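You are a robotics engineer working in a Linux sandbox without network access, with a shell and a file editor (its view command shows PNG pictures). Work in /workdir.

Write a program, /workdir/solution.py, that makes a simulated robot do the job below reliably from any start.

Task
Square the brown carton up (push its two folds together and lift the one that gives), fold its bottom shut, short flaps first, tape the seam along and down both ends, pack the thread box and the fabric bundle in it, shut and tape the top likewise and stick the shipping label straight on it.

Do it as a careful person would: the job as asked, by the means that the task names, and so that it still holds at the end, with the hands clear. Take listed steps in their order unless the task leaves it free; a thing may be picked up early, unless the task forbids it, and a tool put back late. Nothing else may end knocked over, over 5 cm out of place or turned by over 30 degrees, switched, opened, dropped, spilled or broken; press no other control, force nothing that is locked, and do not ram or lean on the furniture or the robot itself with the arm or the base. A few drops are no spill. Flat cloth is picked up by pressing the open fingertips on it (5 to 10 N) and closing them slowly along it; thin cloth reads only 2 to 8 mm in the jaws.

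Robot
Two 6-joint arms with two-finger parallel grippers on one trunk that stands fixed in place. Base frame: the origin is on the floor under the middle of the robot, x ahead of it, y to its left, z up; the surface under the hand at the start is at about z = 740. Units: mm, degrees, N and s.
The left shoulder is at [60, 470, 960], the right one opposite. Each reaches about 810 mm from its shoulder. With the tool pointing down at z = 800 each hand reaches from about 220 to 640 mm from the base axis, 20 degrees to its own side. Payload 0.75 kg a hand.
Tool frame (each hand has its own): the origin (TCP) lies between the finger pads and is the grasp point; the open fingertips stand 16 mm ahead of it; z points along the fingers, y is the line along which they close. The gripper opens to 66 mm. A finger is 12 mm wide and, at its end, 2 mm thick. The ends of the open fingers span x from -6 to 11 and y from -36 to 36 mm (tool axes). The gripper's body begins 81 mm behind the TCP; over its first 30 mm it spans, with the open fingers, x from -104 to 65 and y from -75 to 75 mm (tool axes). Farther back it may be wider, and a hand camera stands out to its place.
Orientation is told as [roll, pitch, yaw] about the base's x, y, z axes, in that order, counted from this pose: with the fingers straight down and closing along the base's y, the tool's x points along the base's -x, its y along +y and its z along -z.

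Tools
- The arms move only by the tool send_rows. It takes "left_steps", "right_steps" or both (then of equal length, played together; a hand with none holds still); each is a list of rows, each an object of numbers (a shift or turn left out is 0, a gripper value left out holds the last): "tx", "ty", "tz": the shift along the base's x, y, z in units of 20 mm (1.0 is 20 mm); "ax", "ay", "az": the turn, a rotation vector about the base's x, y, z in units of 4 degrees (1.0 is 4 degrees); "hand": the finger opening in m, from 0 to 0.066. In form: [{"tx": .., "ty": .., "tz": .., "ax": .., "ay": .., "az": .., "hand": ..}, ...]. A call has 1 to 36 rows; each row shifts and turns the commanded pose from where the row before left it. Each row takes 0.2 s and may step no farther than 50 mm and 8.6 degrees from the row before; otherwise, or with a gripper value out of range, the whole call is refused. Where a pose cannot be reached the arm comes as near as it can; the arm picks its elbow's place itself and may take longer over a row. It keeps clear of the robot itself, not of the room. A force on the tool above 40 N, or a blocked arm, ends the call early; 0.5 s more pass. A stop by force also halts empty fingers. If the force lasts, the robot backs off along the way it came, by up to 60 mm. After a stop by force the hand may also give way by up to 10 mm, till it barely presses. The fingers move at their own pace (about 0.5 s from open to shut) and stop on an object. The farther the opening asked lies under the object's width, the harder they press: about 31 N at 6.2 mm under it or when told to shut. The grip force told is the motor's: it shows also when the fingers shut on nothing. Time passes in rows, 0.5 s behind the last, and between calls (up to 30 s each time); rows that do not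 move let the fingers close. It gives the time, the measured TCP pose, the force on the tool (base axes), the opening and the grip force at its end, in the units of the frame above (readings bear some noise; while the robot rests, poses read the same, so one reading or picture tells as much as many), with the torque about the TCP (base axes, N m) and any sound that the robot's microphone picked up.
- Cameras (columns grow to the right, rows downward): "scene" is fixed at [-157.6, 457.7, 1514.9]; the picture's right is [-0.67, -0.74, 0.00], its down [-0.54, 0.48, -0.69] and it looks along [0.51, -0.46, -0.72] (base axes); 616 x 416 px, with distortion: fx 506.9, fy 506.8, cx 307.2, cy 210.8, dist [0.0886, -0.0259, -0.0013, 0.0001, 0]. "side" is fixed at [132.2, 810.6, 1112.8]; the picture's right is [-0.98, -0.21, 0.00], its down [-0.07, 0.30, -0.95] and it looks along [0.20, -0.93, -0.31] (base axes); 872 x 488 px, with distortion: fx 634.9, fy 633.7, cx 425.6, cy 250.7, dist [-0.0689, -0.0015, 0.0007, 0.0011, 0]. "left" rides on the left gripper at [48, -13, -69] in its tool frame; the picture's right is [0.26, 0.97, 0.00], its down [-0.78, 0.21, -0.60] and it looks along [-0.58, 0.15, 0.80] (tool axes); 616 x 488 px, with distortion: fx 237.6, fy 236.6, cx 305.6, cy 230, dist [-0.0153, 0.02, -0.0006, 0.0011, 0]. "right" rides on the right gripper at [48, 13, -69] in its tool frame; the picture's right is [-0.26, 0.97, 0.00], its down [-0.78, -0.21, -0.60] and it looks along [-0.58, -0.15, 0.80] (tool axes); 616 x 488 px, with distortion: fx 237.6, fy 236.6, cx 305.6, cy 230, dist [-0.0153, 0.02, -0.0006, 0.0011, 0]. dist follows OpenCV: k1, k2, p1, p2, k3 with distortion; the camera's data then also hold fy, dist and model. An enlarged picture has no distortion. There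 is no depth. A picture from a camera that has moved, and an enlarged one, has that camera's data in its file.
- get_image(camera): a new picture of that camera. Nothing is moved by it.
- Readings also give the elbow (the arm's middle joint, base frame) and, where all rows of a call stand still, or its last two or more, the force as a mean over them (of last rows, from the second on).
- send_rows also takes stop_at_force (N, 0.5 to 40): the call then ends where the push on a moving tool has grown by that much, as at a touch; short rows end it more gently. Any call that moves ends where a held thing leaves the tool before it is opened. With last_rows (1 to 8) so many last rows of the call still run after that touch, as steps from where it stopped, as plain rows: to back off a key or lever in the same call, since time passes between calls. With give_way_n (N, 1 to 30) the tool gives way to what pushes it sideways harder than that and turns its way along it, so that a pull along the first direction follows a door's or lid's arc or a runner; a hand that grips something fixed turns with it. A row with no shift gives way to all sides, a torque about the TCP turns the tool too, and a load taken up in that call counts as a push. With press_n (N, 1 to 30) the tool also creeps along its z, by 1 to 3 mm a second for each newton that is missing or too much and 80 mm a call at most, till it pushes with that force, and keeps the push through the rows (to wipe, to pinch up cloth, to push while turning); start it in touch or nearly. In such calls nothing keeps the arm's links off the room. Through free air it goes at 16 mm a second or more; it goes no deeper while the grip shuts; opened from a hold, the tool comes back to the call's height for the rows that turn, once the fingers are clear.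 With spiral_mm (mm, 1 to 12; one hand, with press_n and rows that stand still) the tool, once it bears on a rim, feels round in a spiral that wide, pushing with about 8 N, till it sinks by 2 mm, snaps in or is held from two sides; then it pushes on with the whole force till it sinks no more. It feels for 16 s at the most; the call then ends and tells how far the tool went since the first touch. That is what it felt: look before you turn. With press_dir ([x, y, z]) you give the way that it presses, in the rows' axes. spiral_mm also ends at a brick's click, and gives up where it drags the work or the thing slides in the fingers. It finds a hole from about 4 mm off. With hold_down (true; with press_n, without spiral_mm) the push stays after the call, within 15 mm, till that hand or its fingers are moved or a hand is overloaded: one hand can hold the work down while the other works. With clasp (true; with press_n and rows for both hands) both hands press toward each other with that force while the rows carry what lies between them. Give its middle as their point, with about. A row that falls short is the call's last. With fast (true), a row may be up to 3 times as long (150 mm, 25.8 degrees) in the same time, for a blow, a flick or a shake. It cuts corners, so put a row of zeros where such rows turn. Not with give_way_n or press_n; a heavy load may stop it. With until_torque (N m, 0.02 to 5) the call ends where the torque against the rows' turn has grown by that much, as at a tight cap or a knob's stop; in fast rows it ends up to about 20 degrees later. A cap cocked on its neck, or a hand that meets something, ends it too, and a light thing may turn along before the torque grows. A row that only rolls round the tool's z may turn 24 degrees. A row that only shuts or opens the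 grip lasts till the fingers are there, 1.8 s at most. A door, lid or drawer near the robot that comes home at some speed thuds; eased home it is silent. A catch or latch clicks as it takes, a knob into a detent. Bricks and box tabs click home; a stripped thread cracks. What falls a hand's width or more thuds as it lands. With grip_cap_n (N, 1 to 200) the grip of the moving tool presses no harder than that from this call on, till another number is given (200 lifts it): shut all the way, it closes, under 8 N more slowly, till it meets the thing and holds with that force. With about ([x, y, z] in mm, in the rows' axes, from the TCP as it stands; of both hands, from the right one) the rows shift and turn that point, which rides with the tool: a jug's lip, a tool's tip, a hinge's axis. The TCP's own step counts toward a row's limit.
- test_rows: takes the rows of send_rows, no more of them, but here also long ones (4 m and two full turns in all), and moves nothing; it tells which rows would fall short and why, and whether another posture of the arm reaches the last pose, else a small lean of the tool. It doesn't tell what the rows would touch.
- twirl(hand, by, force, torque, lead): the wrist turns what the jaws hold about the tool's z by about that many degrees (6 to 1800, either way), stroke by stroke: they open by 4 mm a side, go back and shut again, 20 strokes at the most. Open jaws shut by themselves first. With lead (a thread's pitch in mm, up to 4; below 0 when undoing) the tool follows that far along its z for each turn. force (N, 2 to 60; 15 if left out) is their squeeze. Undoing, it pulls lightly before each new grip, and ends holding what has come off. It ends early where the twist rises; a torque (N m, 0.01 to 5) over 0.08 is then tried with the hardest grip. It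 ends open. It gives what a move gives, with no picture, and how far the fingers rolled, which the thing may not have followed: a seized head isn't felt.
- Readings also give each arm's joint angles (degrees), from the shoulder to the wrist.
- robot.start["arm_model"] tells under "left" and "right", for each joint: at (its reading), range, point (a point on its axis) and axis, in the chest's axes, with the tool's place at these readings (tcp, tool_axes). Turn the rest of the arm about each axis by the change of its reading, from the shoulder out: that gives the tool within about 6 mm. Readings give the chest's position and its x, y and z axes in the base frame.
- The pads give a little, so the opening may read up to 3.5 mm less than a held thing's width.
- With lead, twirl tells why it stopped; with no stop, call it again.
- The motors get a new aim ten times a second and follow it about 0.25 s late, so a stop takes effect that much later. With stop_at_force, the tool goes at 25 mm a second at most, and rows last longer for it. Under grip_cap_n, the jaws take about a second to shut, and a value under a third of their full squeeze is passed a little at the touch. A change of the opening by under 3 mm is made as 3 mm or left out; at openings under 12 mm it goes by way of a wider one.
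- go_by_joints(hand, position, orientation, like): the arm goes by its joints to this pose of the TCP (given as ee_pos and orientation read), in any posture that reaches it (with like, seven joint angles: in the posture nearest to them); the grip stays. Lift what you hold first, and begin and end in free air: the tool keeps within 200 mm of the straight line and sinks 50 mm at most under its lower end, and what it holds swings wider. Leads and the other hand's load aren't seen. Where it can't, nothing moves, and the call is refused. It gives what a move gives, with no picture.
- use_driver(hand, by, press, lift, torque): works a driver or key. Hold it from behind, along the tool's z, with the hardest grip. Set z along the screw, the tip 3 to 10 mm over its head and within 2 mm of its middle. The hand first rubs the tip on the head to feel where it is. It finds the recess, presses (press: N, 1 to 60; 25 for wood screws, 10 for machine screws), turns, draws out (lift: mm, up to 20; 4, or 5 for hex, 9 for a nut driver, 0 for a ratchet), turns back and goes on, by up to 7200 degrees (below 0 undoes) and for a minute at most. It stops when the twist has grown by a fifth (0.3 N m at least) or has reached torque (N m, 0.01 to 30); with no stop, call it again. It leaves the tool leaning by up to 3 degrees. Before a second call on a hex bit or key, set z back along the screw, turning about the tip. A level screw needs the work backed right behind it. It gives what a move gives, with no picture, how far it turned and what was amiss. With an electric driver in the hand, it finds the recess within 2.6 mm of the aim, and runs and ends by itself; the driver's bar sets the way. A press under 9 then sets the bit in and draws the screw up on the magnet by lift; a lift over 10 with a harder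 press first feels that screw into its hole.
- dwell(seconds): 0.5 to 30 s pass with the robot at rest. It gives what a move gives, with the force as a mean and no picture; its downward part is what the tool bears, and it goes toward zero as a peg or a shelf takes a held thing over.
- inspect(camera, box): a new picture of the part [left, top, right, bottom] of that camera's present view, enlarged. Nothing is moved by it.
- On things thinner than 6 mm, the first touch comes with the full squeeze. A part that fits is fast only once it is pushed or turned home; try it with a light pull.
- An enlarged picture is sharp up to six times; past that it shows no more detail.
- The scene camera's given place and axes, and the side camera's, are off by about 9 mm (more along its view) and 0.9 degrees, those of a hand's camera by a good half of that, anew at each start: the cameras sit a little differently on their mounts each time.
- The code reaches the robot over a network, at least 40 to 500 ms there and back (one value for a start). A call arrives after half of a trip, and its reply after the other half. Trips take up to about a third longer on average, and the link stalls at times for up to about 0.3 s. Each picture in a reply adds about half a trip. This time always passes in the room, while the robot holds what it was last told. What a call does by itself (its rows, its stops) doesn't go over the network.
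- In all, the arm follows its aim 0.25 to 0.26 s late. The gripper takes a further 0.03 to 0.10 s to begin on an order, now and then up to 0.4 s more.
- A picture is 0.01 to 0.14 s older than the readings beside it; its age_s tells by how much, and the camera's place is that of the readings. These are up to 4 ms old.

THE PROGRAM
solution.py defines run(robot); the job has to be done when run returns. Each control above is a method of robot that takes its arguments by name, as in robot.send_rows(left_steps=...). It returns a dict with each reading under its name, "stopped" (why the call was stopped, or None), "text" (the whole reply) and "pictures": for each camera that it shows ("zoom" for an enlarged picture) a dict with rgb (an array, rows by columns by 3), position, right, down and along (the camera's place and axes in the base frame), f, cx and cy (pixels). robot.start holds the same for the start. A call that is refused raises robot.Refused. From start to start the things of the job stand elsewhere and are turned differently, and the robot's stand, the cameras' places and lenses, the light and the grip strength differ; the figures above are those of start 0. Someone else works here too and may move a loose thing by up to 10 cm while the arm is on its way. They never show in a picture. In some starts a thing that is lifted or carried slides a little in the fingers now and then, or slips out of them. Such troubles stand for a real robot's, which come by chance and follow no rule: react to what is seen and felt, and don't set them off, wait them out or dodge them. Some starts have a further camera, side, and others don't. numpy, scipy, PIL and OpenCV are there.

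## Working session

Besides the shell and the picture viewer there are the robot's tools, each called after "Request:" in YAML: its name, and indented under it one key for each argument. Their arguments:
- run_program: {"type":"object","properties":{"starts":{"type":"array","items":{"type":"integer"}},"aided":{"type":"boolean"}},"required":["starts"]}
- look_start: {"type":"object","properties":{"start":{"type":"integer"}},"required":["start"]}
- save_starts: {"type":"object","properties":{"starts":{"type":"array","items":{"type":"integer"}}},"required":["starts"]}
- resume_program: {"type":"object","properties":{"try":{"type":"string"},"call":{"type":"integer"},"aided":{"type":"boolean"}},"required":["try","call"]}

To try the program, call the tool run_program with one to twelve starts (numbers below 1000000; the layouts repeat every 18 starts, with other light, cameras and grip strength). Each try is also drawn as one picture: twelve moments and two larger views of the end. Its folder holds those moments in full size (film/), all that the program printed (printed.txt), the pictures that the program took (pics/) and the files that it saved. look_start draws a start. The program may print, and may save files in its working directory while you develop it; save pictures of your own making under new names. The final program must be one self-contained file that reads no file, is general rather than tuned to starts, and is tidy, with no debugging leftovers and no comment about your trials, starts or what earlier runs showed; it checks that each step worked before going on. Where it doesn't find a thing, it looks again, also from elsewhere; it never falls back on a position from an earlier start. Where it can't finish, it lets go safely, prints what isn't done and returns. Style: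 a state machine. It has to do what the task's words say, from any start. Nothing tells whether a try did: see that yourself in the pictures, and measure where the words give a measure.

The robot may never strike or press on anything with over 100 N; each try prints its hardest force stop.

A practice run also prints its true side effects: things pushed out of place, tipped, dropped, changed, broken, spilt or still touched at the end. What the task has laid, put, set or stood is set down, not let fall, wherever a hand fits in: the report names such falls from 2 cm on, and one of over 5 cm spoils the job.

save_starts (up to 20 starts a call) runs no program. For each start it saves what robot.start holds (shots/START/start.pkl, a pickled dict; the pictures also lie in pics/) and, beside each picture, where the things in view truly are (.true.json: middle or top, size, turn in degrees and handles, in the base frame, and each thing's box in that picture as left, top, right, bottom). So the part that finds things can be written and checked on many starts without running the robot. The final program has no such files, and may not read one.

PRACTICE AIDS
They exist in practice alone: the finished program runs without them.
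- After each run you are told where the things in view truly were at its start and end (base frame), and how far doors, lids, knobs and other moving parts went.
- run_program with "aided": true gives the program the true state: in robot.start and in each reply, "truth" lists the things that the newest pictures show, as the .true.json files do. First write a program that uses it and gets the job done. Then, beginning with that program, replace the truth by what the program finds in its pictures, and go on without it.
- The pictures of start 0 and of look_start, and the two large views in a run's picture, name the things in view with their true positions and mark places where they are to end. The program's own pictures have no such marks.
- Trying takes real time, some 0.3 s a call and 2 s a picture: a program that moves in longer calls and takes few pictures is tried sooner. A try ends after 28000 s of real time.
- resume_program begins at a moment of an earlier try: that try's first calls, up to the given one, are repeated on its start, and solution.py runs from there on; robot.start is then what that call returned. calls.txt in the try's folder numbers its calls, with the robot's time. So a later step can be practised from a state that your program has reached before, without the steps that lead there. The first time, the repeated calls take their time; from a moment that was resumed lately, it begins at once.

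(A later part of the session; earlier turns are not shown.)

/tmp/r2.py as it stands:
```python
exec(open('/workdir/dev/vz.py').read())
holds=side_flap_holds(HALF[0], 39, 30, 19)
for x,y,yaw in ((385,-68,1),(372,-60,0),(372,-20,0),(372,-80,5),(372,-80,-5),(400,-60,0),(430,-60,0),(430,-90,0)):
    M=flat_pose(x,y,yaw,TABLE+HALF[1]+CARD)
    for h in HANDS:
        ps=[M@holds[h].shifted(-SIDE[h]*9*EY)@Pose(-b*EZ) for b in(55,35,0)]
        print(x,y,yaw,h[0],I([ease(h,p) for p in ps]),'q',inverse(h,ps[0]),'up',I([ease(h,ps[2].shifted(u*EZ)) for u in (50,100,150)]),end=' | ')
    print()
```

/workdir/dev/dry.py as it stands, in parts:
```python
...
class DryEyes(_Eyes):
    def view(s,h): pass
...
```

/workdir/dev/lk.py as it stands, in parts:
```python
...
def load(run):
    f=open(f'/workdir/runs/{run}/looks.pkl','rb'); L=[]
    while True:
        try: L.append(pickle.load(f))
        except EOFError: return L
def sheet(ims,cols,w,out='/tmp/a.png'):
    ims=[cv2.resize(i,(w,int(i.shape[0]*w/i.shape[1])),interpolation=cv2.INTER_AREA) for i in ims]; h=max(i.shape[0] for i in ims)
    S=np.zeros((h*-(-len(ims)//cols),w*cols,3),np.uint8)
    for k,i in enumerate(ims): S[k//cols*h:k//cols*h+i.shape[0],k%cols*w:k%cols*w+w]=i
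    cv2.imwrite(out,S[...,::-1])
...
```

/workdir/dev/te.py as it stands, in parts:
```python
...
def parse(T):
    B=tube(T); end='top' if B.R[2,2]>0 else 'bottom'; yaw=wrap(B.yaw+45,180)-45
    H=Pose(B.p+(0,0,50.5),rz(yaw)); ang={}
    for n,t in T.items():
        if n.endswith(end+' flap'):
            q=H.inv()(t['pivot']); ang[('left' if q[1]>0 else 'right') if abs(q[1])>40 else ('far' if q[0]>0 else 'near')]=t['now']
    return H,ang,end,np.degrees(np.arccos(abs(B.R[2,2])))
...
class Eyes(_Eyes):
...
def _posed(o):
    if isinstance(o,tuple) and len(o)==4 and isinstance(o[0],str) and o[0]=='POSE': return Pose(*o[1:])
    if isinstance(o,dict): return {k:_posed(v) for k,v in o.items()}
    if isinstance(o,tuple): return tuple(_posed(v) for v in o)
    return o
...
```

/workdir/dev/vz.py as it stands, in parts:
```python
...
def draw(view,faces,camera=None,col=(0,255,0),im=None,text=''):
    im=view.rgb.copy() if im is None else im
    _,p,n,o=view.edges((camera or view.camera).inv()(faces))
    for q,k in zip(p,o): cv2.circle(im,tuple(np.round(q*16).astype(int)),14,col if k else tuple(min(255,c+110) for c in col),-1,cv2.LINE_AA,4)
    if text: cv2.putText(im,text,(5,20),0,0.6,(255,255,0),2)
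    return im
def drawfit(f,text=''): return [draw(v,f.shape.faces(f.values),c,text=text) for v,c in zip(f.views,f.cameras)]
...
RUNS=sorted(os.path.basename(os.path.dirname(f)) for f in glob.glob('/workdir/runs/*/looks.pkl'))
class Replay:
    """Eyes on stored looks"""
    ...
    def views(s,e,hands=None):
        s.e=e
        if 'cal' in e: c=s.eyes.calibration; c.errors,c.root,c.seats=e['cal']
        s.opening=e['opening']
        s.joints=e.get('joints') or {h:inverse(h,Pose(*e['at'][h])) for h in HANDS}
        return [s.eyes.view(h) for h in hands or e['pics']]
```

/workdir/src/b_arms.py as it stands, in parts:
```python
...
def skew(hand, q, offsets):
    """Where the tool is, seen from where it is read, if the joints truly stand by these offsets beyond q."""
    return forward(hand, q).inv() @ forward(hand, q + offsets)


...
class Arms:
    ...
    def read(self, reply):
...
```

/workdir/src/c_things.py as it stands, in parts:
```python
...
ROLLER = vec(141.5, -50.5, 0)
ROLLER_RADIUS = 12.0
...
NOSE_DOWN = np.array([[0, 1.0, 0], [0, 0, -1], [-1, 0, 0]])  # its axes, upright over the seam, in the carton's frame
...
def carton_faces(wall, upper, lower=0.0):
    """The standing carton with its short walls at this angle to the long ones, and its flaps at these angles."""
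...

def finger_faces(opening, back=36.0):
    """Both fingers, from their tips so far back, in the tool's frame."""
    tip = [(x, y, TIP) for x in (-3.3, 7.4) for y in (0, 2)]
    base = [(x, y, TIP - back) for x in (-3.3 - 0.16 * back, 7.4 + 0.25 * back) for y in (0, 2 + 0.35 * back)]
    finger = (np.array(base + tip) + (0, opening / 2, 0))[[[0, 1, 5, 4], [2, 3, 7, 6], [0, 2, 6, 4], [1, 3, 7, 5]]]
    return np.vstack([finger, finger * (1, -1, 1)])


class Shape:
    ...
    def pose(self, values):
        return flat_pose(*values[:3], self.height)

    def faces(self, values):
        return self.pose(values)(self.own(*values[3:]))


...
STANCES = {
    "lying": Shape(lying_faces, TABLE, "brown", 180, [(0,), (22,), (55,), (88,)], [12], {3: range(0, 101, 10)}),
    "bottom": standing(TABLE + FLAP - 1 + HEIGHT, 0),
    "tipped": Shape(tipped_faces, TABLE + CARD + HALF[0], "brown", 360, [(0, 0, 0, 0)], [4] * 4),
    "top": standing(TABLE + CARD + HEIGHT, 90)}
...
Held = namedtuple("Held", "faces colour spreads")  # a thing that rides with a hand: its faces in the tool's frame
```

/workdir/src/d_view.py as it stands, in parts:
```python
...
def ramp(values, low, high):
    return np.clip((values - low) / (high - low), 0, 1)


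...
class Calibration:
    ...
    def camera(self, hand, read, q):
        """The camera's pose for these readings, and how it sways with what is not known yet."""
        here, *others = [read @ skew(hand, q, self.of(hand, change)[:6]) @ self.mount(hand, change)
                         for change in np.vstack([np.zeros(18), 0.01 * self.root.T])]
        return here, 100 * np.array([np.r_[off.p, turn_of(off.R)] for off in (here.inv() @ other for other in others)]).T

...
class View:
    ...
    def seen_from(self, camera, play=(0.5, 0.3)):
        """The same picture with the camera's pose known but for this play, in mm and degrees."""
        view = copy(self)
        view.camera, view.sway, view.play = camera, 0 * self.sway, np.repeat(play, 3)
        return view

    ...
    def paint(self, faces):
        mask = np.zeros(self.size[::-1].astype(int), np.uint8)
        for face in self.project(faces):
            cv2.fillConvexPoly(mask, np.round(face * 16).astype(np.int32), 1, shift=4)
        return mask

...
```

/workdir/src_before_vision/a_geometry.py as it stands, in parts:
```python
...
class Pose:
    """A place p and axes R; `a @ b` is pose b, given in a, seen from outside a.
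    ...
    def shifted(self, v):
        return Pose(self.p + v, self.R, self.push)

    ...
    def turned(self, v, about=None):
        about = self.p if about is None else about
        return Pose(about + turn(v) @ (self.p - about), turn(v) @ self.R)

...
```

View /tmp/a.png

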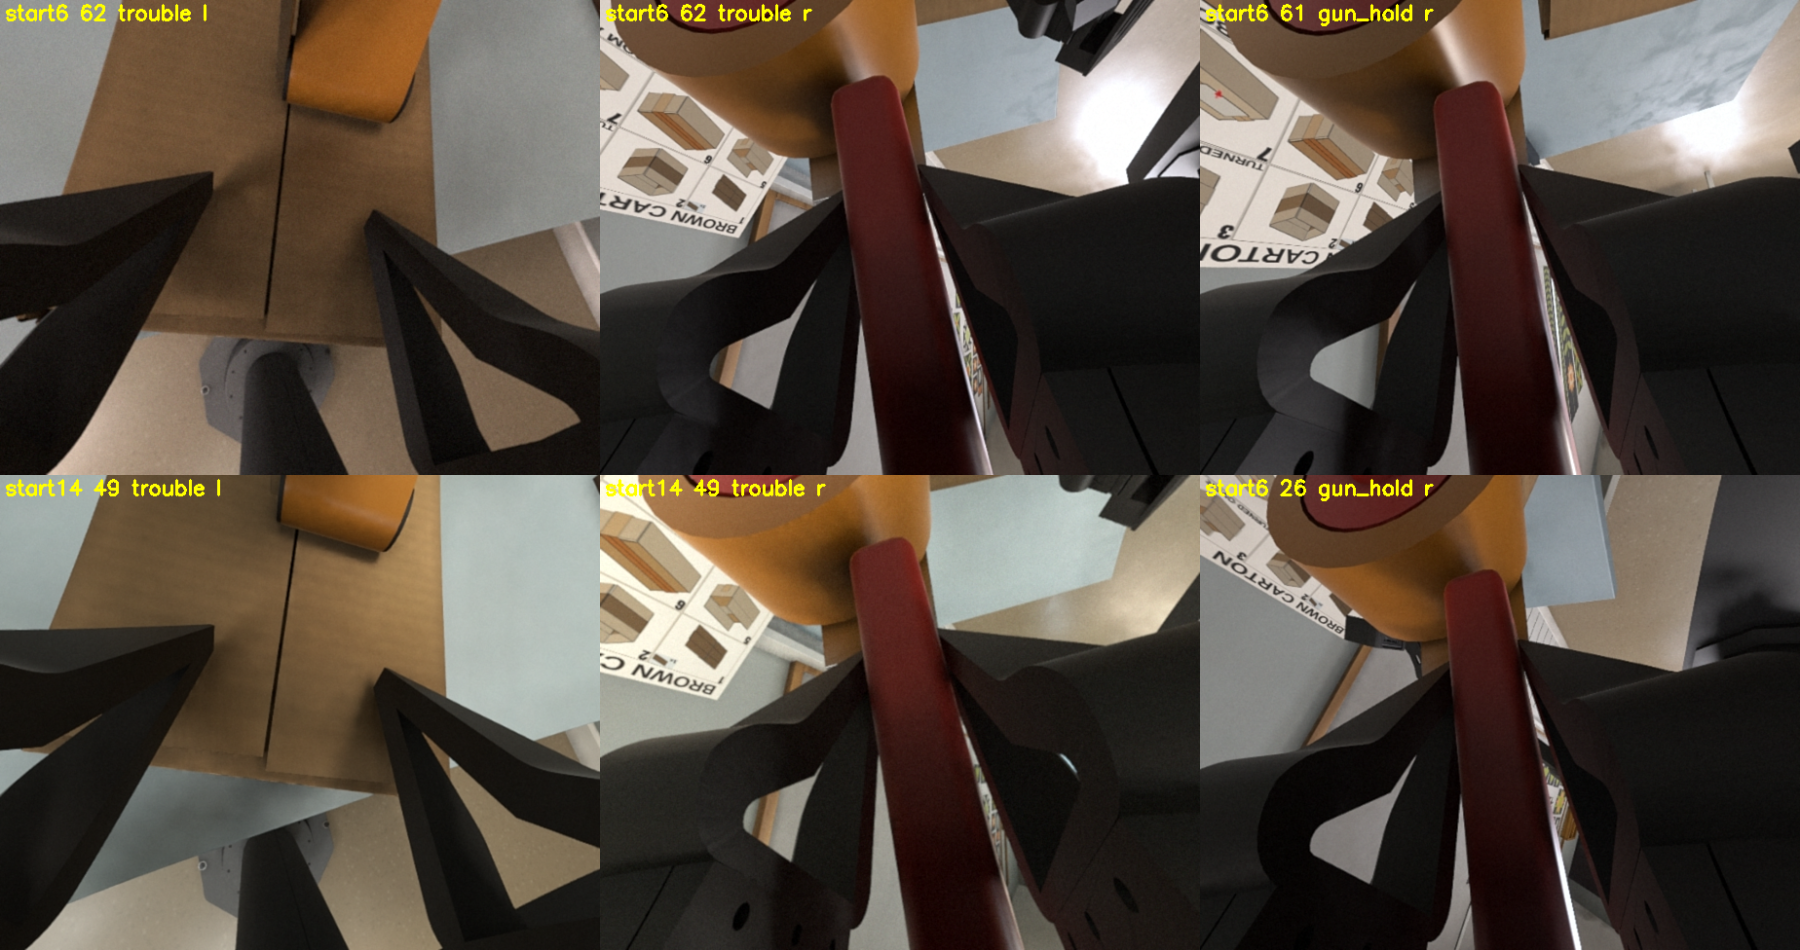

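```bash
cd /workdir
python3 - <<'E'
import re
p='src/c_things.py'; s=open(p).read()
s=s.replace('''def finger_faces(''','''def web_faces():
    """The tape from the gun's roll to its nose and round the roller."""
    path = [(26.9, -42.7)] + [ROLLER[:2] + ROLLER_RADIUS * vec(cos(a), sin(a)) for a in range(-100, 41, 20)]
    return np.array([[(*a, -24), (*a, 24), (*b, 24), (*b, -24)] for a, b in zip(path, path[1:])])


def finger_faces(''')
open(p,'w').write(s)
E
cat > /tmp/r1.py <<'E'
import sys; sys.argv=sys.argv[:1]
exec(open('/workdir/dev/tp.py').read())
def states(run):
    f=open(f'/workdir/runs/{run}/states.pkl','rb'); L=[]
    while True:
        try: L.append(_posed(pickle.load(f)))
        except EOFError: return L
ims=[]
for run in RUNS:
    if run<'080': continue
    S=states(run)
    for i,e in enumerate(load(run)):
        if e['state']!='tape_seam' or 'left' not in e['pics']: continue
        T=e['truth']; t=T.get('red tape gun')
        R=Replay(); view=R.views(e,['left'])[0]
        key,v=e['seen']['carton']; box=STANCES[key].pose(v)
        hold=[s for s in S if s['n']>=e['n']-3][0]['job']['gun_hold']
        at=Pose(*e['at']['right'])@skew('right',e['joints']['right'],e['cal'][0][9:15])
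        gun=at@hold.inv(); est=box.inv()(gun(ROLLER))
        if not -10<est[0]<100: continue
        try:
            B=parse(T)[0]; d=B.R.T@(vec(*t['centre'])-vec(*t['handles'][0])); c=B.inv()(t['centre'])
            psi=np.degrees(np.arctan2(-d[0],-d[2]))+10.4; side=np.degrees(np.arcsin(d[1]/np.linalg.norm(d)))
            r=c+rx(side)@ry(psi)@NOSE_DOWN@ROLLER
        except Exception: r=vec(0,0,0)
        top=box(carton_faces(90,[90]*4))
        shut=Held(lambda _:top,'brown',np.zeros(0))
        f1=max((Fit(shut,np.zeros(0),[view.seen_from(view.camera,(12,3))],re) for re in((22,16,12,8,5,4,3),(45,34,24,16,10,6,4,3))),key=lambda f:f.merit)
        v2=view.seen_from(f1.cameras[0],(0.1,0.05))
        warmth=view.shades[...,1]; on=(v2.paint(v2.camera.inv()(top))>0)&(view.colours['brown']>0.6)
        ref=np.median(warmth[on])
        v2.colours={**view.colours,'orange':ramp(warmth-ref,0.15,0.4)}; v2.hidden={**view.hidden,'orange':view.hidden['white']}
        web=Held(lambda v:gun.turned(box.R@v[3:],gun(ROLLER)).shifted(box.R@v[:3])(web_faces()),'orange',vec(12,15,8,4,2,4))
        f2=max((Fit(web,vec(0,y,0,0,0,0),[v2],(30,22,16,10,6,4,3)) for y in(-15,0,15)),key=lambda f:f.merit)
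        print(run,i,'est',I(est),'true',I(r),'seen',I(est+f2.values[:3]),'rot',I(f2.values[3:]),f'f1 {f1.found:.2f}/{f1.sought} f2 {f2.found:.2f}/{f2.sought} ref {ref:.2f}')
        im=drawfit(f1,f'{run} {i}')[0]; draw(v2,web.faces(f2.values),f2.cameras[0],(0,0,255),im); ims.append(im)
sheet(ims[:9],3,616)
E
python3 /tmp/r1.py
```

```text
081_start11 47 est 14 -32 -30 true 121 -37 -26 seen 14 -43 -30 rot 0 0 0 f1 0.56/137.0 f2 0.05/124.0 ref 0.64
081_start12 73 est 98 0 -10 true 122 1 -13 seen 98 -15 -10 rot 0 0 0 f1 0.97/150.0 f2 0.00/36.0 ref 0.63
081_start14 49 est 6 -8 10 true 9 -18 14 seen 12 -16 10 rot 0 0 0 f1 0.93/129.0 f2 0.76/58.0 ref 0.62
081_start14 57 est 5 -9 11 true 9 -20 14 seen 12 -17 8 rot 1 -1 0 f1 0.91/137.0 f2 0.74/69.0 ref 0.62
081_start3 29 est 90 3 -10 true 118 26 -15 seen 90 -12 -10 rot 0 0 0 f1 0.85/140.0 f2 0.00/52.0 ref 0.64
081_start6 62 est 1 -10 11 true 4 -23 14 seen 6 -22 7 rot -1 -1 0 f1 0.85/146.0 f2 0.78/118.0 ref 0.61
081_start6 70 est 0 -11 10 true -2 -23 14 seen 3 -25 5 rot -3 -1 -2 f1 0.86/148.0 f2 0.75/115.0 ref 0.62
081_start6 78 est 4 -9 12 true 3 -21 14 seen 7 -21 4 rot -3 -1 -2 f1 0.93/149.0 f2 0.71/111.0 ref 0.62
081_start6 86 est 5 -10 11 true 8 -16 14 seen 11 -22 3 rot -5 0 -4 f1 0.92/147.0 f2 0.75/109.0 ref 0.62
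081_start9 56 est 8 -11 11 true 18 -17 13 seen 20 -16 9 rot 1 0 0 f1 0.87/132.0 f2 0.53/94.0 ref 0.66
```

View /tmp/a.png

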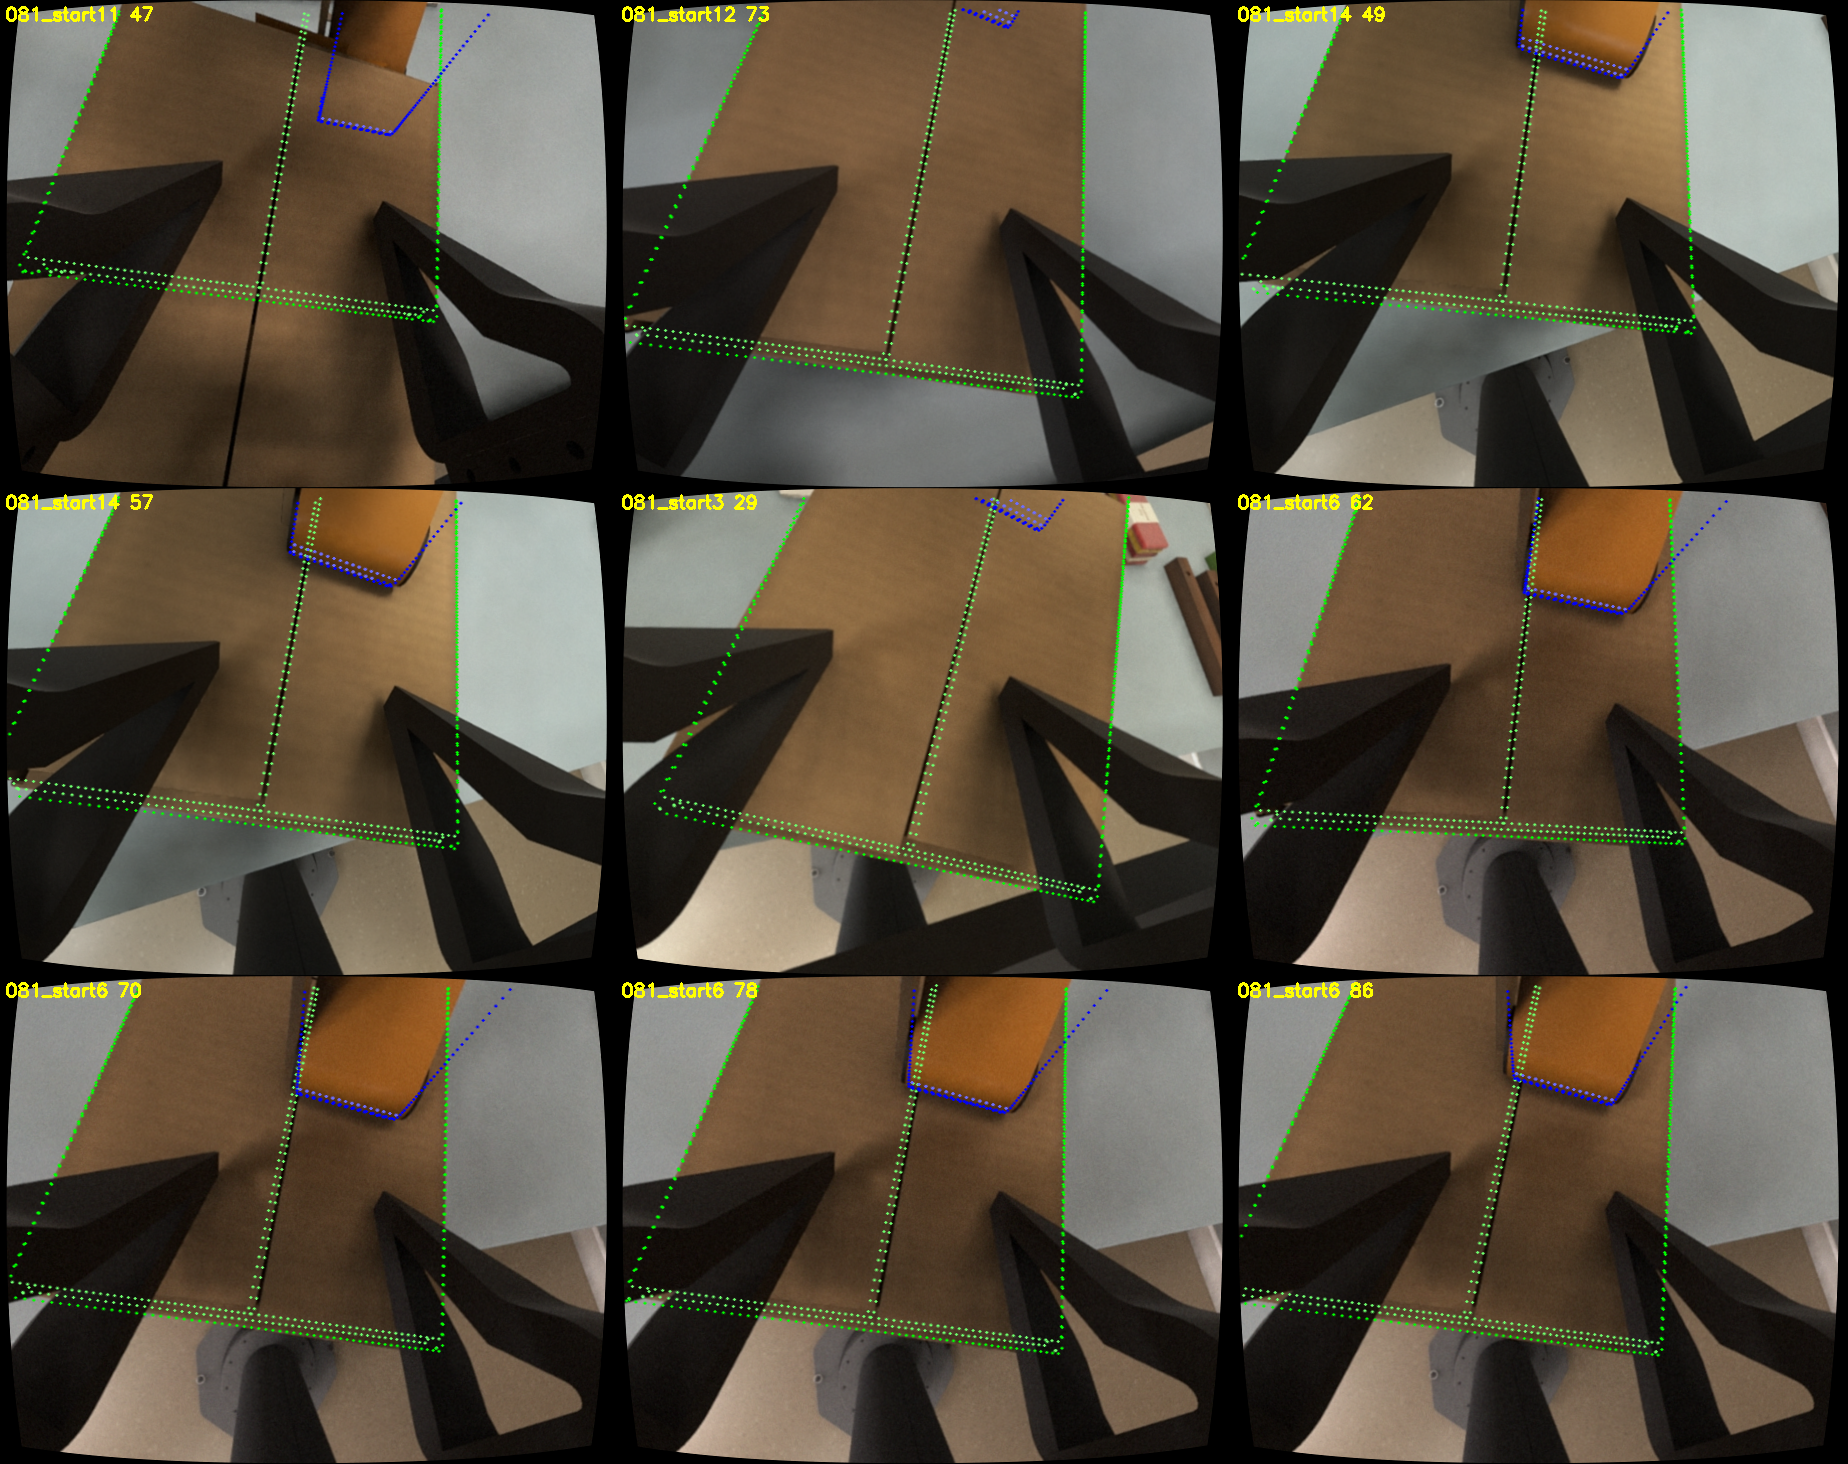

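```bash
cd /workdir; python3 - <<'E'
s=open('/tmp/r1.py').read()
s=s.replace("web=Held(lambda v:gun.turned(box.R@v[3:],gun(ROLLER)).shifted(box.R@v[:3])(web_faces()),'orange',vec(12,15,8,4,2,4))",
"web=Held(lambda v:gun.turned(box.R@v[3:6],gun(ROLLER)).shifted(box.R@v[:3])(wf(v[6],v[7])),'orange',vec(12,15,2,3,1,3,20,2))")
s=s.replace("Fit(web,vec(0,y,0,0,0,0)","Fit(web,vec(0,y,15.5-est[2],0,0,0,-20,24)")
s=s.replace("if not -10<est[0]<100: continue","if not -10<est[0]<12: continue")
s=s.replace("ims=[]","""ims=[]
def wf(d,w):
    a0=-90+d
    path=[ROLLER[:2]+12*vec(cos(a),sin(a)) for a in np.linspace(a0,40,8)]
    path=[path[0]+70*vec(-cos(d),-sin(d))]+path
    return np.array([[(*a,-w),(*a,w),(*b,w),(*b,-w)] for a,b in zip(path,path[1:])])""")
open('/tmp/r2.py','w').write(s)
E
python3 /tmp/r2.py
```

```text
081_start14 49 est 6 -8 10 true 9 -18 14 seen 6 -15 15 rot 0 0 0 -35 23 f1 0.93/129.0 f2 0.86/58.0 ref 0.62
081_start14 57 est 5 -9 11 true 9 -20 14 seen 5 -16 15 rot 0 0 0 -32 23 f1 0.91/137.0 f2 0.87/99.0 ref 0.62
081_start6 62 est 1 -10 11 true 4 -23 14 seen -1 -21 15 rot -1 0 0 -59 23 f1 0.85/146.0 f2 0.95/86.0 ref 0.61
081_start6 70 est 0 -11 10 true -2 -23 14 seen -5 -23 15 rot -1 0 0 -59 23 f1 0.86/148.0 f2 0.90/83.0 ref 0.62
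081_start6 78 est 4 -9 12 true 3 -21 14 seen -2 -19 15 rot 0 0 0 -58 23 f1 0.93/149.0 f2 0.93/81.0 ref 0.62
081_start6 86 est 5 -10 11 true 8 -16 14 seen 1 -19 15 rot 0 0 0 -36 22 f1 0.92/147.0 f2 0.82/114.0 ref 0.62
081_start9 56 est 8 -11 11 true 18 -17 13 seen 14 -15 15 rot 0 0 -1 -16 22 f1 0.87/132.0 f2 0.61/77.0 ref 0.66
```

View /tmp/a.png

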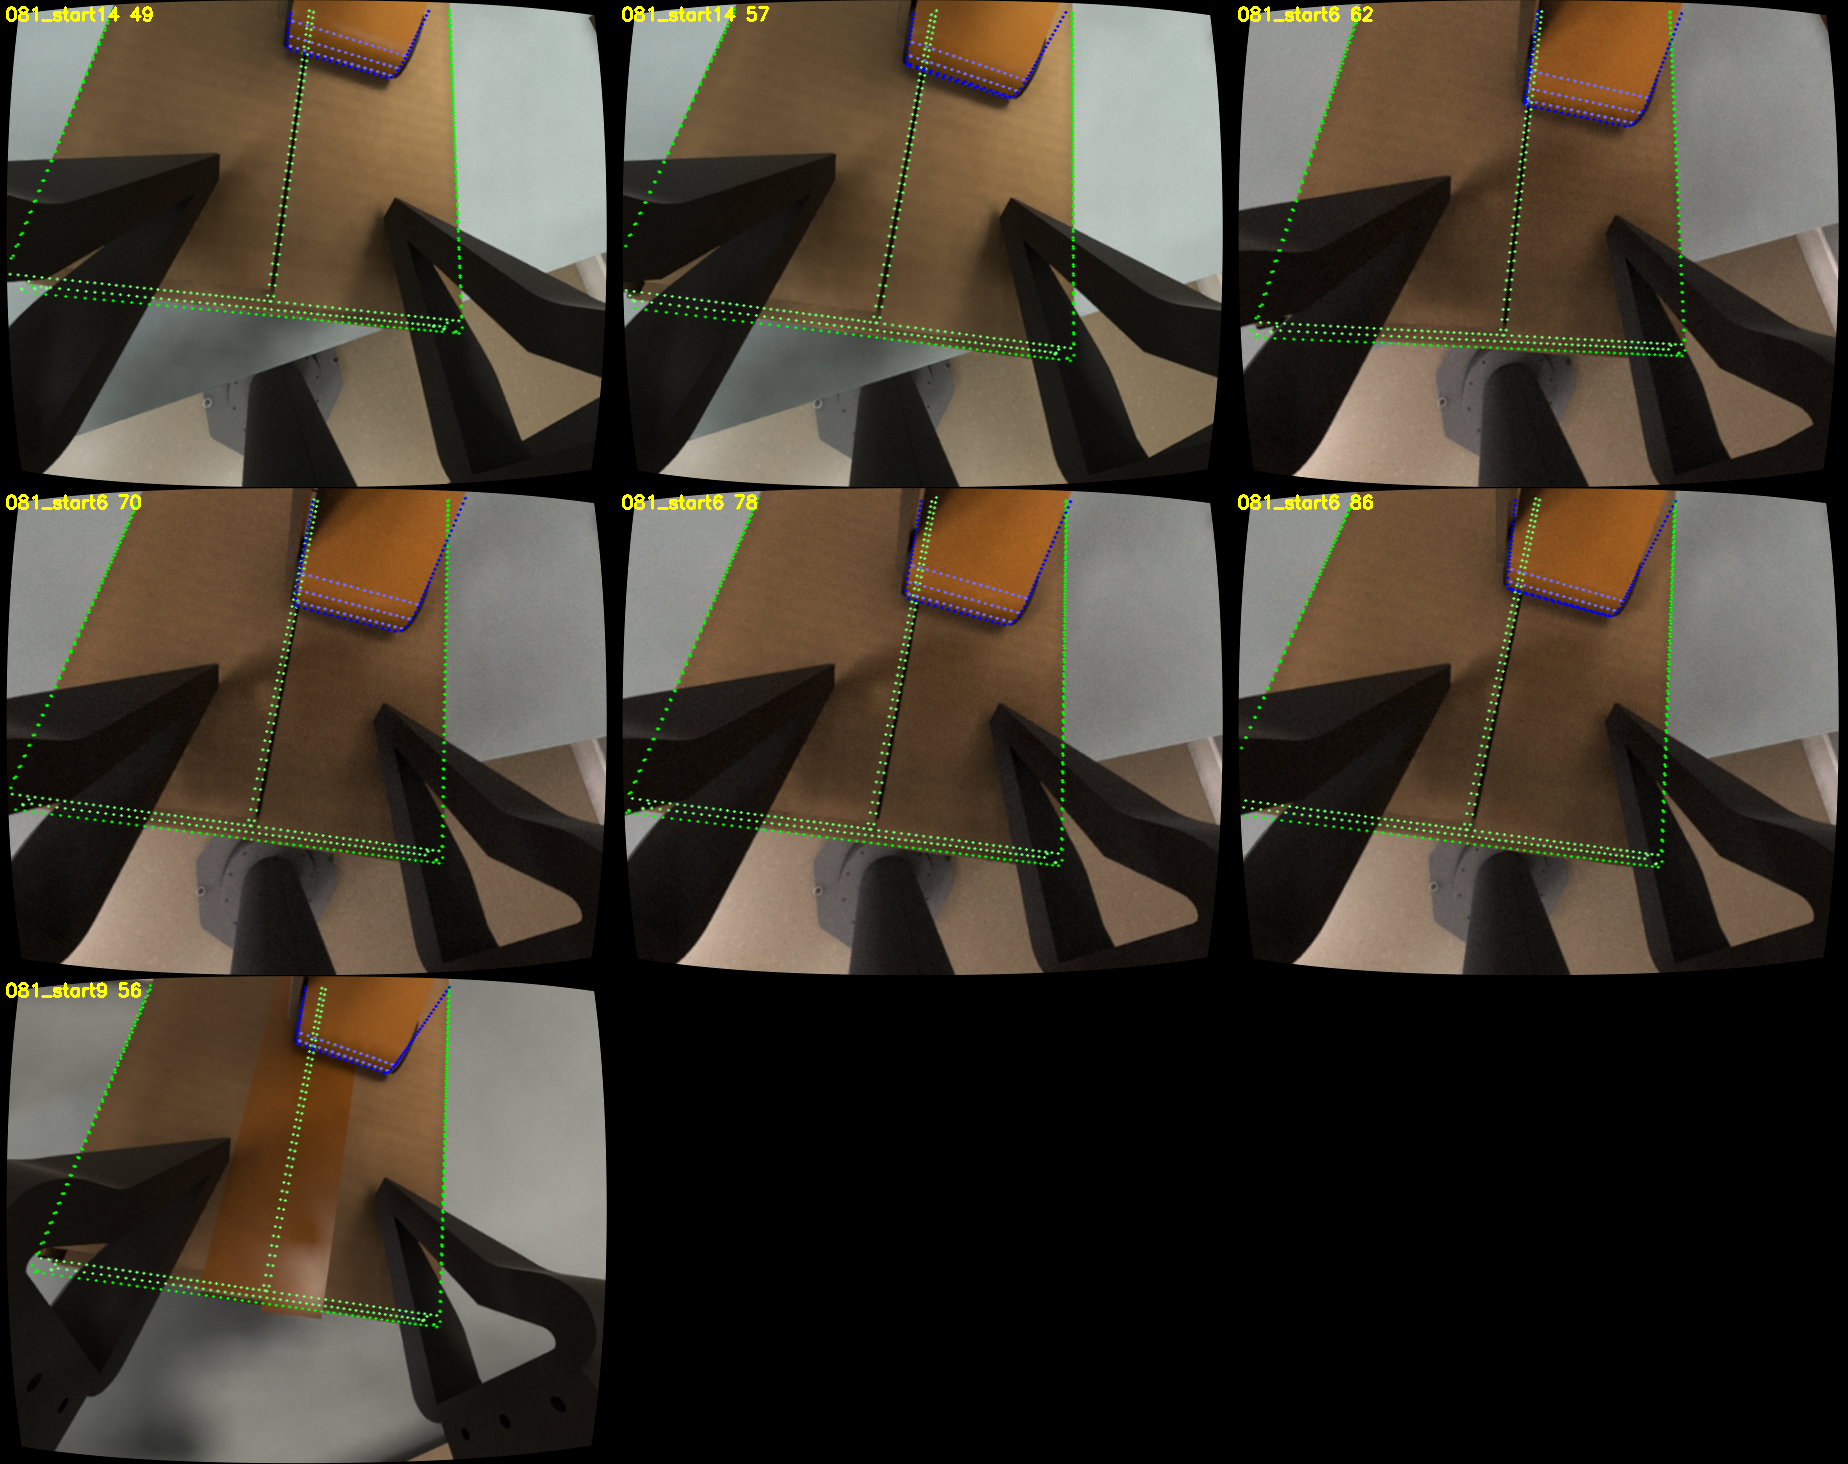

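```bash
cd /workdir; python3 - <<'E'
p='src/c_things.py'; s=open(p).read()
a=s.index('def web_faces'); b=s.index('def finger_faces')
s=s[:a]+'''def web_faces():
    """The tape where it comes to the gun's roller and runs round it."""
    path = [ROLLER[:2] + ROLLER_RADIUS * vec(cos(a), sin(a)) for a in np.linspace(-145, 40, 8)]
    path.insert(0, path[0] + (-23, 33))
    return np.array([[(*a, -23.5), (*a, 23.5), (*b, 23.5), (*b, -23.5)] for a, b in zip(path, path[1:])])


'''+s[b:]
open(p,'w').write(s)

p='src/e_eyes.py'; s=open(p).read()
s+='''
    def gun_error(self, box, gun):
        """By how much, in the shut carton's axes, the left camera sees the gun's roller off from where it is taken to be."""
        view, faces = self.view("left"), box(carton_faces(90, [90] * 4))
        carton = max((Fit(Held(lambda _: faces, "brown", np.zeros(0)), np.zeros(0), [view.seen_from(view.camera, (12, 3))], reaches)
                      for reaches in ((22, 16, 12, 8, 5, 4, 3), (45, 34, 24, 16, 10, 6, 4, 3))), key=lambda fit: fit.merit)
        if carton.found < 0.65:
            return None
        view, warmth = view.seen_from(carton.cameras[0], (0.1, 0.05)), view.shades[..., 1]
        board = np.median(warmth[view.paint(view.camera.inv()(faces)) * view.colours["brown"] > 0.6])
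        view.colours, view.hidden = {"orange": ramp(warmth - board, 0.15, 0.4)}, {"orange": view.hidden["white"]}
        web = Held(lambda v: gun.turned(box.R @ v[3:], gun(ROLLER)).shifted(box.R @ v[:3])(web_faces()), "orange", vec(12, 15, 6, 3, 1, 3))
        roller = max((Fit(web, vec(x, y, 0, 0, 0, 0), [view], (24, 16, 10, 6, 4, 3)) for x in (-8, 8) for y in (-15, 0, 15)),
                     key=lambda fit: fit.merit)
        return roller.values[:3] if roller.found > 0.55 else None
'''
open(p,'w').write(s)
E
cat > /tmp/r3.py <<'E'
import sys; sys.argv=sys.argv[:1]
exec(open('/workdir/dev/tp.py').read())
def states(run):
    f=open(f'/workdir/runs/{run}/states.pkl','rb'); L=[]
    while True:
        try: L.append(_posed(pickle.load(f)))
        except EOFError: return L
for run in RUNS:
    if run<'080': continue
    S=states(run)
    for i,e in enumerate(load(run)):
        if e['state']!='tape_seam' or 'left' not in e['pics']: continue
        T=e['truth']; t=T.get('red tape gun')
        R=Replay(); view=R.views(e,['left'])[0]
        key,v=e['seen']['carton']; box=STANCES[key].pose(v)
        hold=[s for s in S if s['n']>=e['n']-3][0]['job']['gun_hold']
        at=Pose(*e['at']['right'])@skew('right',e['joints']['right'],e['cal'][0][9:15])
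        gun=at@hold.inv(); est=box.inv()(gun(ROLLER))
        if not -10<est[0]<100: continue
        try:
            B=parse(T)[0]; d=B.R.T@(vec(*t['centre'])-vec(*t['handles'][0])); c=B.inv()(t['centre'])
            psi=np.degrees(np.arctan2(-d[0],-d[2]))+10.4; side=np.degrees(np.arcsin(d[1]/np.linalg.norm(d)))
            r=c+rx(side)@ry(psi)@NOSE_DOWN@ROLLER
        except Exception: r=vec(0,0,0)
        t0=time.time(); er=R.eyes.gun_error(box,gun)
        print(run,i,'est',I(est),'true',I(r),'seen',er is not None and I(est+er),f'{time.time()-t0:.1f}s')
E
python3 /tmp/r3.py; grep -h -A0 '^  \(ready\|on far\|far top\|on top\|mid\|side\|edge\)' runs/081_start{9,12}/log.txt | cut -c1-150 | head -30; cat /tmp/t4.py; cat dev/dry.py
```

```text
081_start11 47 est 14 -32 -30 true 121 -37 -26 seen False 0.1s
081_start12 73 est 98 0 -10 true 122 1 -13 seen False 0.1s
081_start14 49 est 6 -8 10 true 9 -18 14 seen 8 -16 13 0.1s
081_start14 57 est 5 -9 11 true 9 -20 14 seen 7 -16 13 0.2s
081_start3 29 est 90 3 -10 true 118 26 -15 seen False 0.1s
081_start6 62 est 1 -10 11 true 4 -23 14 seen 0 -21 14 0.2s
081_start6 70 est 0 -11 10 true -2 -23 14 seen -3 -24 13 0.2s
081_start6 78 est 4 -9 12 true 3 -21 14 seen 0 -20 13 0.2s
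081_start6 86 est 5 -10 11 true 8 -16 14 seen 4 -20 13 0.1s
081_start9 56 est 8 -11 11 true 18 -17 13 seen 16 -16 13 0.1s
  ready#157 | l tip 343 -38 923 lead 0 2 0 F 0 0 21 g66 | r tip 536 -113 1067 lead -1 0 -2 F -14 -7 -10 g22
--
  on far#160 | l tip 348 -35 923 lead -4 -1 0 F -2 5 19 g66 | r tip 520 -106 1060 lead 3 1 4 F 11 2 -6 g22
--
  far top#162 | l tip 351 -34 923 lead -7 -1 0 F -2 4 20 g66 | r tip 500 -96 1096 lead 5 -1 1 F 8 -1 -9 g22
--
  on top#171 | l tip 344 -38 922 lead 0 3 0 F 0 3 21 g66 | r tip 475 -88 1122 lead 2 1 -1 F 8 8 28 g22
--
  mid#172 | l tip 343 -39 922 lead 0 3 0 F -1 2 21 g66 | r tip 396 -60 1121 lead 1 6 0 F 8 6 18 g22
  side#179 | l tip 423 -10 927 lead 0 1 -7 F 5 -3 27 g66 | r tip 394 -60 1121 lead 3 6 -1 F 4 1 14 g22
--
  edge#186 | l tip 417 -12 926 lead 5 2 -7 F -5 3 24 g66 | r tip 143 50 1009 lead 0 1 -1 F -7 3 -1 g22
--
  ready#344 | l tip 365 -30 848 lead 1 4 3 F -1 1 21 g66 | r tip 564 -97 992 lead 0 -1 0 F -17 -8 -8 g22
--
  on far#347 | l tip 369 -27 848 lead -3 2 3 F -2 4 19 g66 | r tip 547 -91 990 lead 3 -2 3 F 15 4 -6 g22
--
  far top#350 | l tip 371 -26 848 lead -5 0 3 F -1 0 18 g66 | r tip 527 -83 1028 lead 5 -2 -1 F 5 -4 -11 g22
--
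  on top#358 | l tip 364 -30 848 lead 2 4 3 F 0 -2 22 g66 | r tip 503 -73 1049 lead 1 -2 1 F 4 4 20 g22
--
  mid#359 | l tip 364 -29 848 lead 2 4 3 F 0 -1 20 g66 | r tip 422 -46 1050 lead 1 3 0 F 9 6 16 g22
  side#364 | l tip 451 0 854 lead -2 3 -6 F -1 1 26 g66 | r tip 420 -46 1049 lead 3 3 0 F 7 6 17 g22
--
  edge#371 | l tip 444 -4 854 lead 4 6 -6 F -1 0 25 g66 | r tip 167 57 941 lead 2 0 -4 F -6 -8 -2 g23
--
  ready#416 | l tip 374 -34 848 lead 3 -1 3 F 0 0 20 g66 | r tip 567 -93 994 lead 2 1 1 F -16 -9 -8 g22
--
  on far#419 | l tip 380 -31 848 lead -3 -4 3 F -2 8 18 g66 | r tip 549 -88 996 lead 6 0 4 F 14 3 -6 g22
--
exec(open('/workdir/dev/dry.py').read())
j=DryJob(); Q=len(sys.argv)>1; holds_gun=lambda job: True
j.put('tape gun',452,-366,9); j.put('thread box',401,275,-87); j.put('fabric bundle',568,-511,-1); j.put('label',611,275,0)
def step(key,*v,skip='',n=1):
    j.put(key,*v); s=dry(j,look_at_carton,quiet=True) if 0 else look_at_carton(j)
    for _ in range(n): s=dry(j,s,skip=skip,quiet=Q)
step('lying',445,40,-20,2); step('lying',430,22,0,2); step('lying',430,12,0,22); step('lying',430,-60,0,88)
step('bottom',385,0,-90,88,0,0,-5,-5)
for end,x,y in(('bottom',396,-50),('top',418,-42)):
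    if end=='top': step('tipped',452,-28,-3,0,0,0,0); step('top',402,-30,-4,90,0,0,0,0); step(end,x,y,-23,88,-22,-32,-5,-5,skip='TF');step(end,x,y,-23,88,-22,-32,-5,-5,skip='TF')
    step(end,x,y,-23,88,-22,-32,-5,-5); step(end,x,y,-23,88,-22,-32,76,76); step(end,x-80,y+50,-10,88,53,53,80,80); step(end,x+70,y+50,-3,88,53,53,80,80); step(end,x,y,-23,88,53,53,80,80);  j.put(end,x,y,-23,90,90,90,90,90)
    dry(j,hand_over,quiet=Q); dry(j,take_gun,skip='G',quiet=Q); dry(j,tape_seam,quiet=Q); dry(j,leave_seam,quiet=Q); dry(j,return_gun,skip='G',quiet=Q)
    step(end,x,y,-23,90,90,90,90,90,skip='F',n=1+(end=='top'))
WORLD['stuck']=label_place(j.box); step('top',x,y,-23,90,90,90,90,90); print(look_at_carton(j),j.undone())
"""dry run: perfect robot, nominal eyes; prints ease / clearances per state"""
exec(open('/workdir/dev/obst.py').read())
class DryRobot:
    class Refused(Exception): pass
    def __init__(s): s.start=pickle.load(open('/workdir/shots/0/start.pkl','rb')); s._n=0
    def dwell(s,seconds): pass
class Always(list):
    def __contains__(s,x): return x=='rip' or (x=='snap' and s.cut)
    cut=False
class DryArms(Arms):
    def play(s,paths,grips=None,**o):
        n=max(map(len,paths.values()))
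        for h,g in (grips or {}).items(): s.opening[h]=max(g,s.held)
        for i in range(n):
            for h,p in paths.items(): s.aim[h]=s.at[h]=p[min(i,len(p)-1)]
            s.trace.append((dict(s.aim),dict(s.opening),set(paths),s.tag))
        s.time+=0.2*n+0.9; return True
    def feel(s,*a,**k): s.time+=5; return True
class FakeFit:
    found=1; change=np.zeros(40); covariance=np.eye(40); views=cameras=[]
    def __init__(s,key,values): s.shape={**STANCES,**THINGS}[key]; s.values=vec(*values)
    def in_sight(s): return 1
WORLD={}
def search(shapes,views,middle,reach):
    k=skey(shapes[0]); return WORLD['carton' if k in STANCES else k]
class DryEyes(_Eyes):
    def view(s,h): pass
    def again(s,name,hands): return s.pose(name)
    def gun_hold(s): return gun_hold()
    def taped_share(s): return 1
    def stuck_label(s): return WORLD.get('stuck')
    def shows_inside(s,n): return True
class DryJob(_Job):
    def __init__(s,**kw):
        _Job.__init__(s,DryRobot()); s.eyes=DryEyes(s.robot,s.arms); s.arms.__class__=DryArms; a=s.arms; a.trace=[]; a.time=0; a.tag=''; a.held=0; a.sounds=Always(); s.__dict__.update(kw)
    def must(s,*a): pass
    def note(s,t): s.arms.tag=t
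    def put(s,key,*values):
        WORLD['carton' if key in STANCES else key]=FakeFit(key,values)
        if key in STANCES: s.stances=(key,)
def dry(job,state,skip=(),below=15,things=None,quiet=False):
    a=job.arms; a.trace=[]; a.time=0; a.tag='^'; nxt=state(job); O={k:v for k,v in (things or obstacles()).items() if not any(k.startswith(x) for x in skip)}
    E={}; C={}; D=(999,'')
    for aims,op,moved,tag in a.trace[::2]:
        for h in moved:
            e=ease(h,aims[h]); E[h[0]]=min(E.get(h[0],(99,'')),(int(e),tag))
            if not quiet and (aims[h](HAND_OUTLINE)[:,2].min()<860 or aims[h].p[0]>520):
                for k,v in clear(h,aims[h],O,op[h],False,below).items(): C[h[0]+k]=min(C.get(h[0]+k,(99,'')),(v,tag))
        if not quiet: D=min(D,(hands_apart(aims['left'],aims['right'],op['left'],op['right']),tag))
    print(state.__name__,'->',nxt and nxt.__name__,'t',int(a.time),'ease',E,*(() if quiet else ('apart',D,C)))
    return nxt
```

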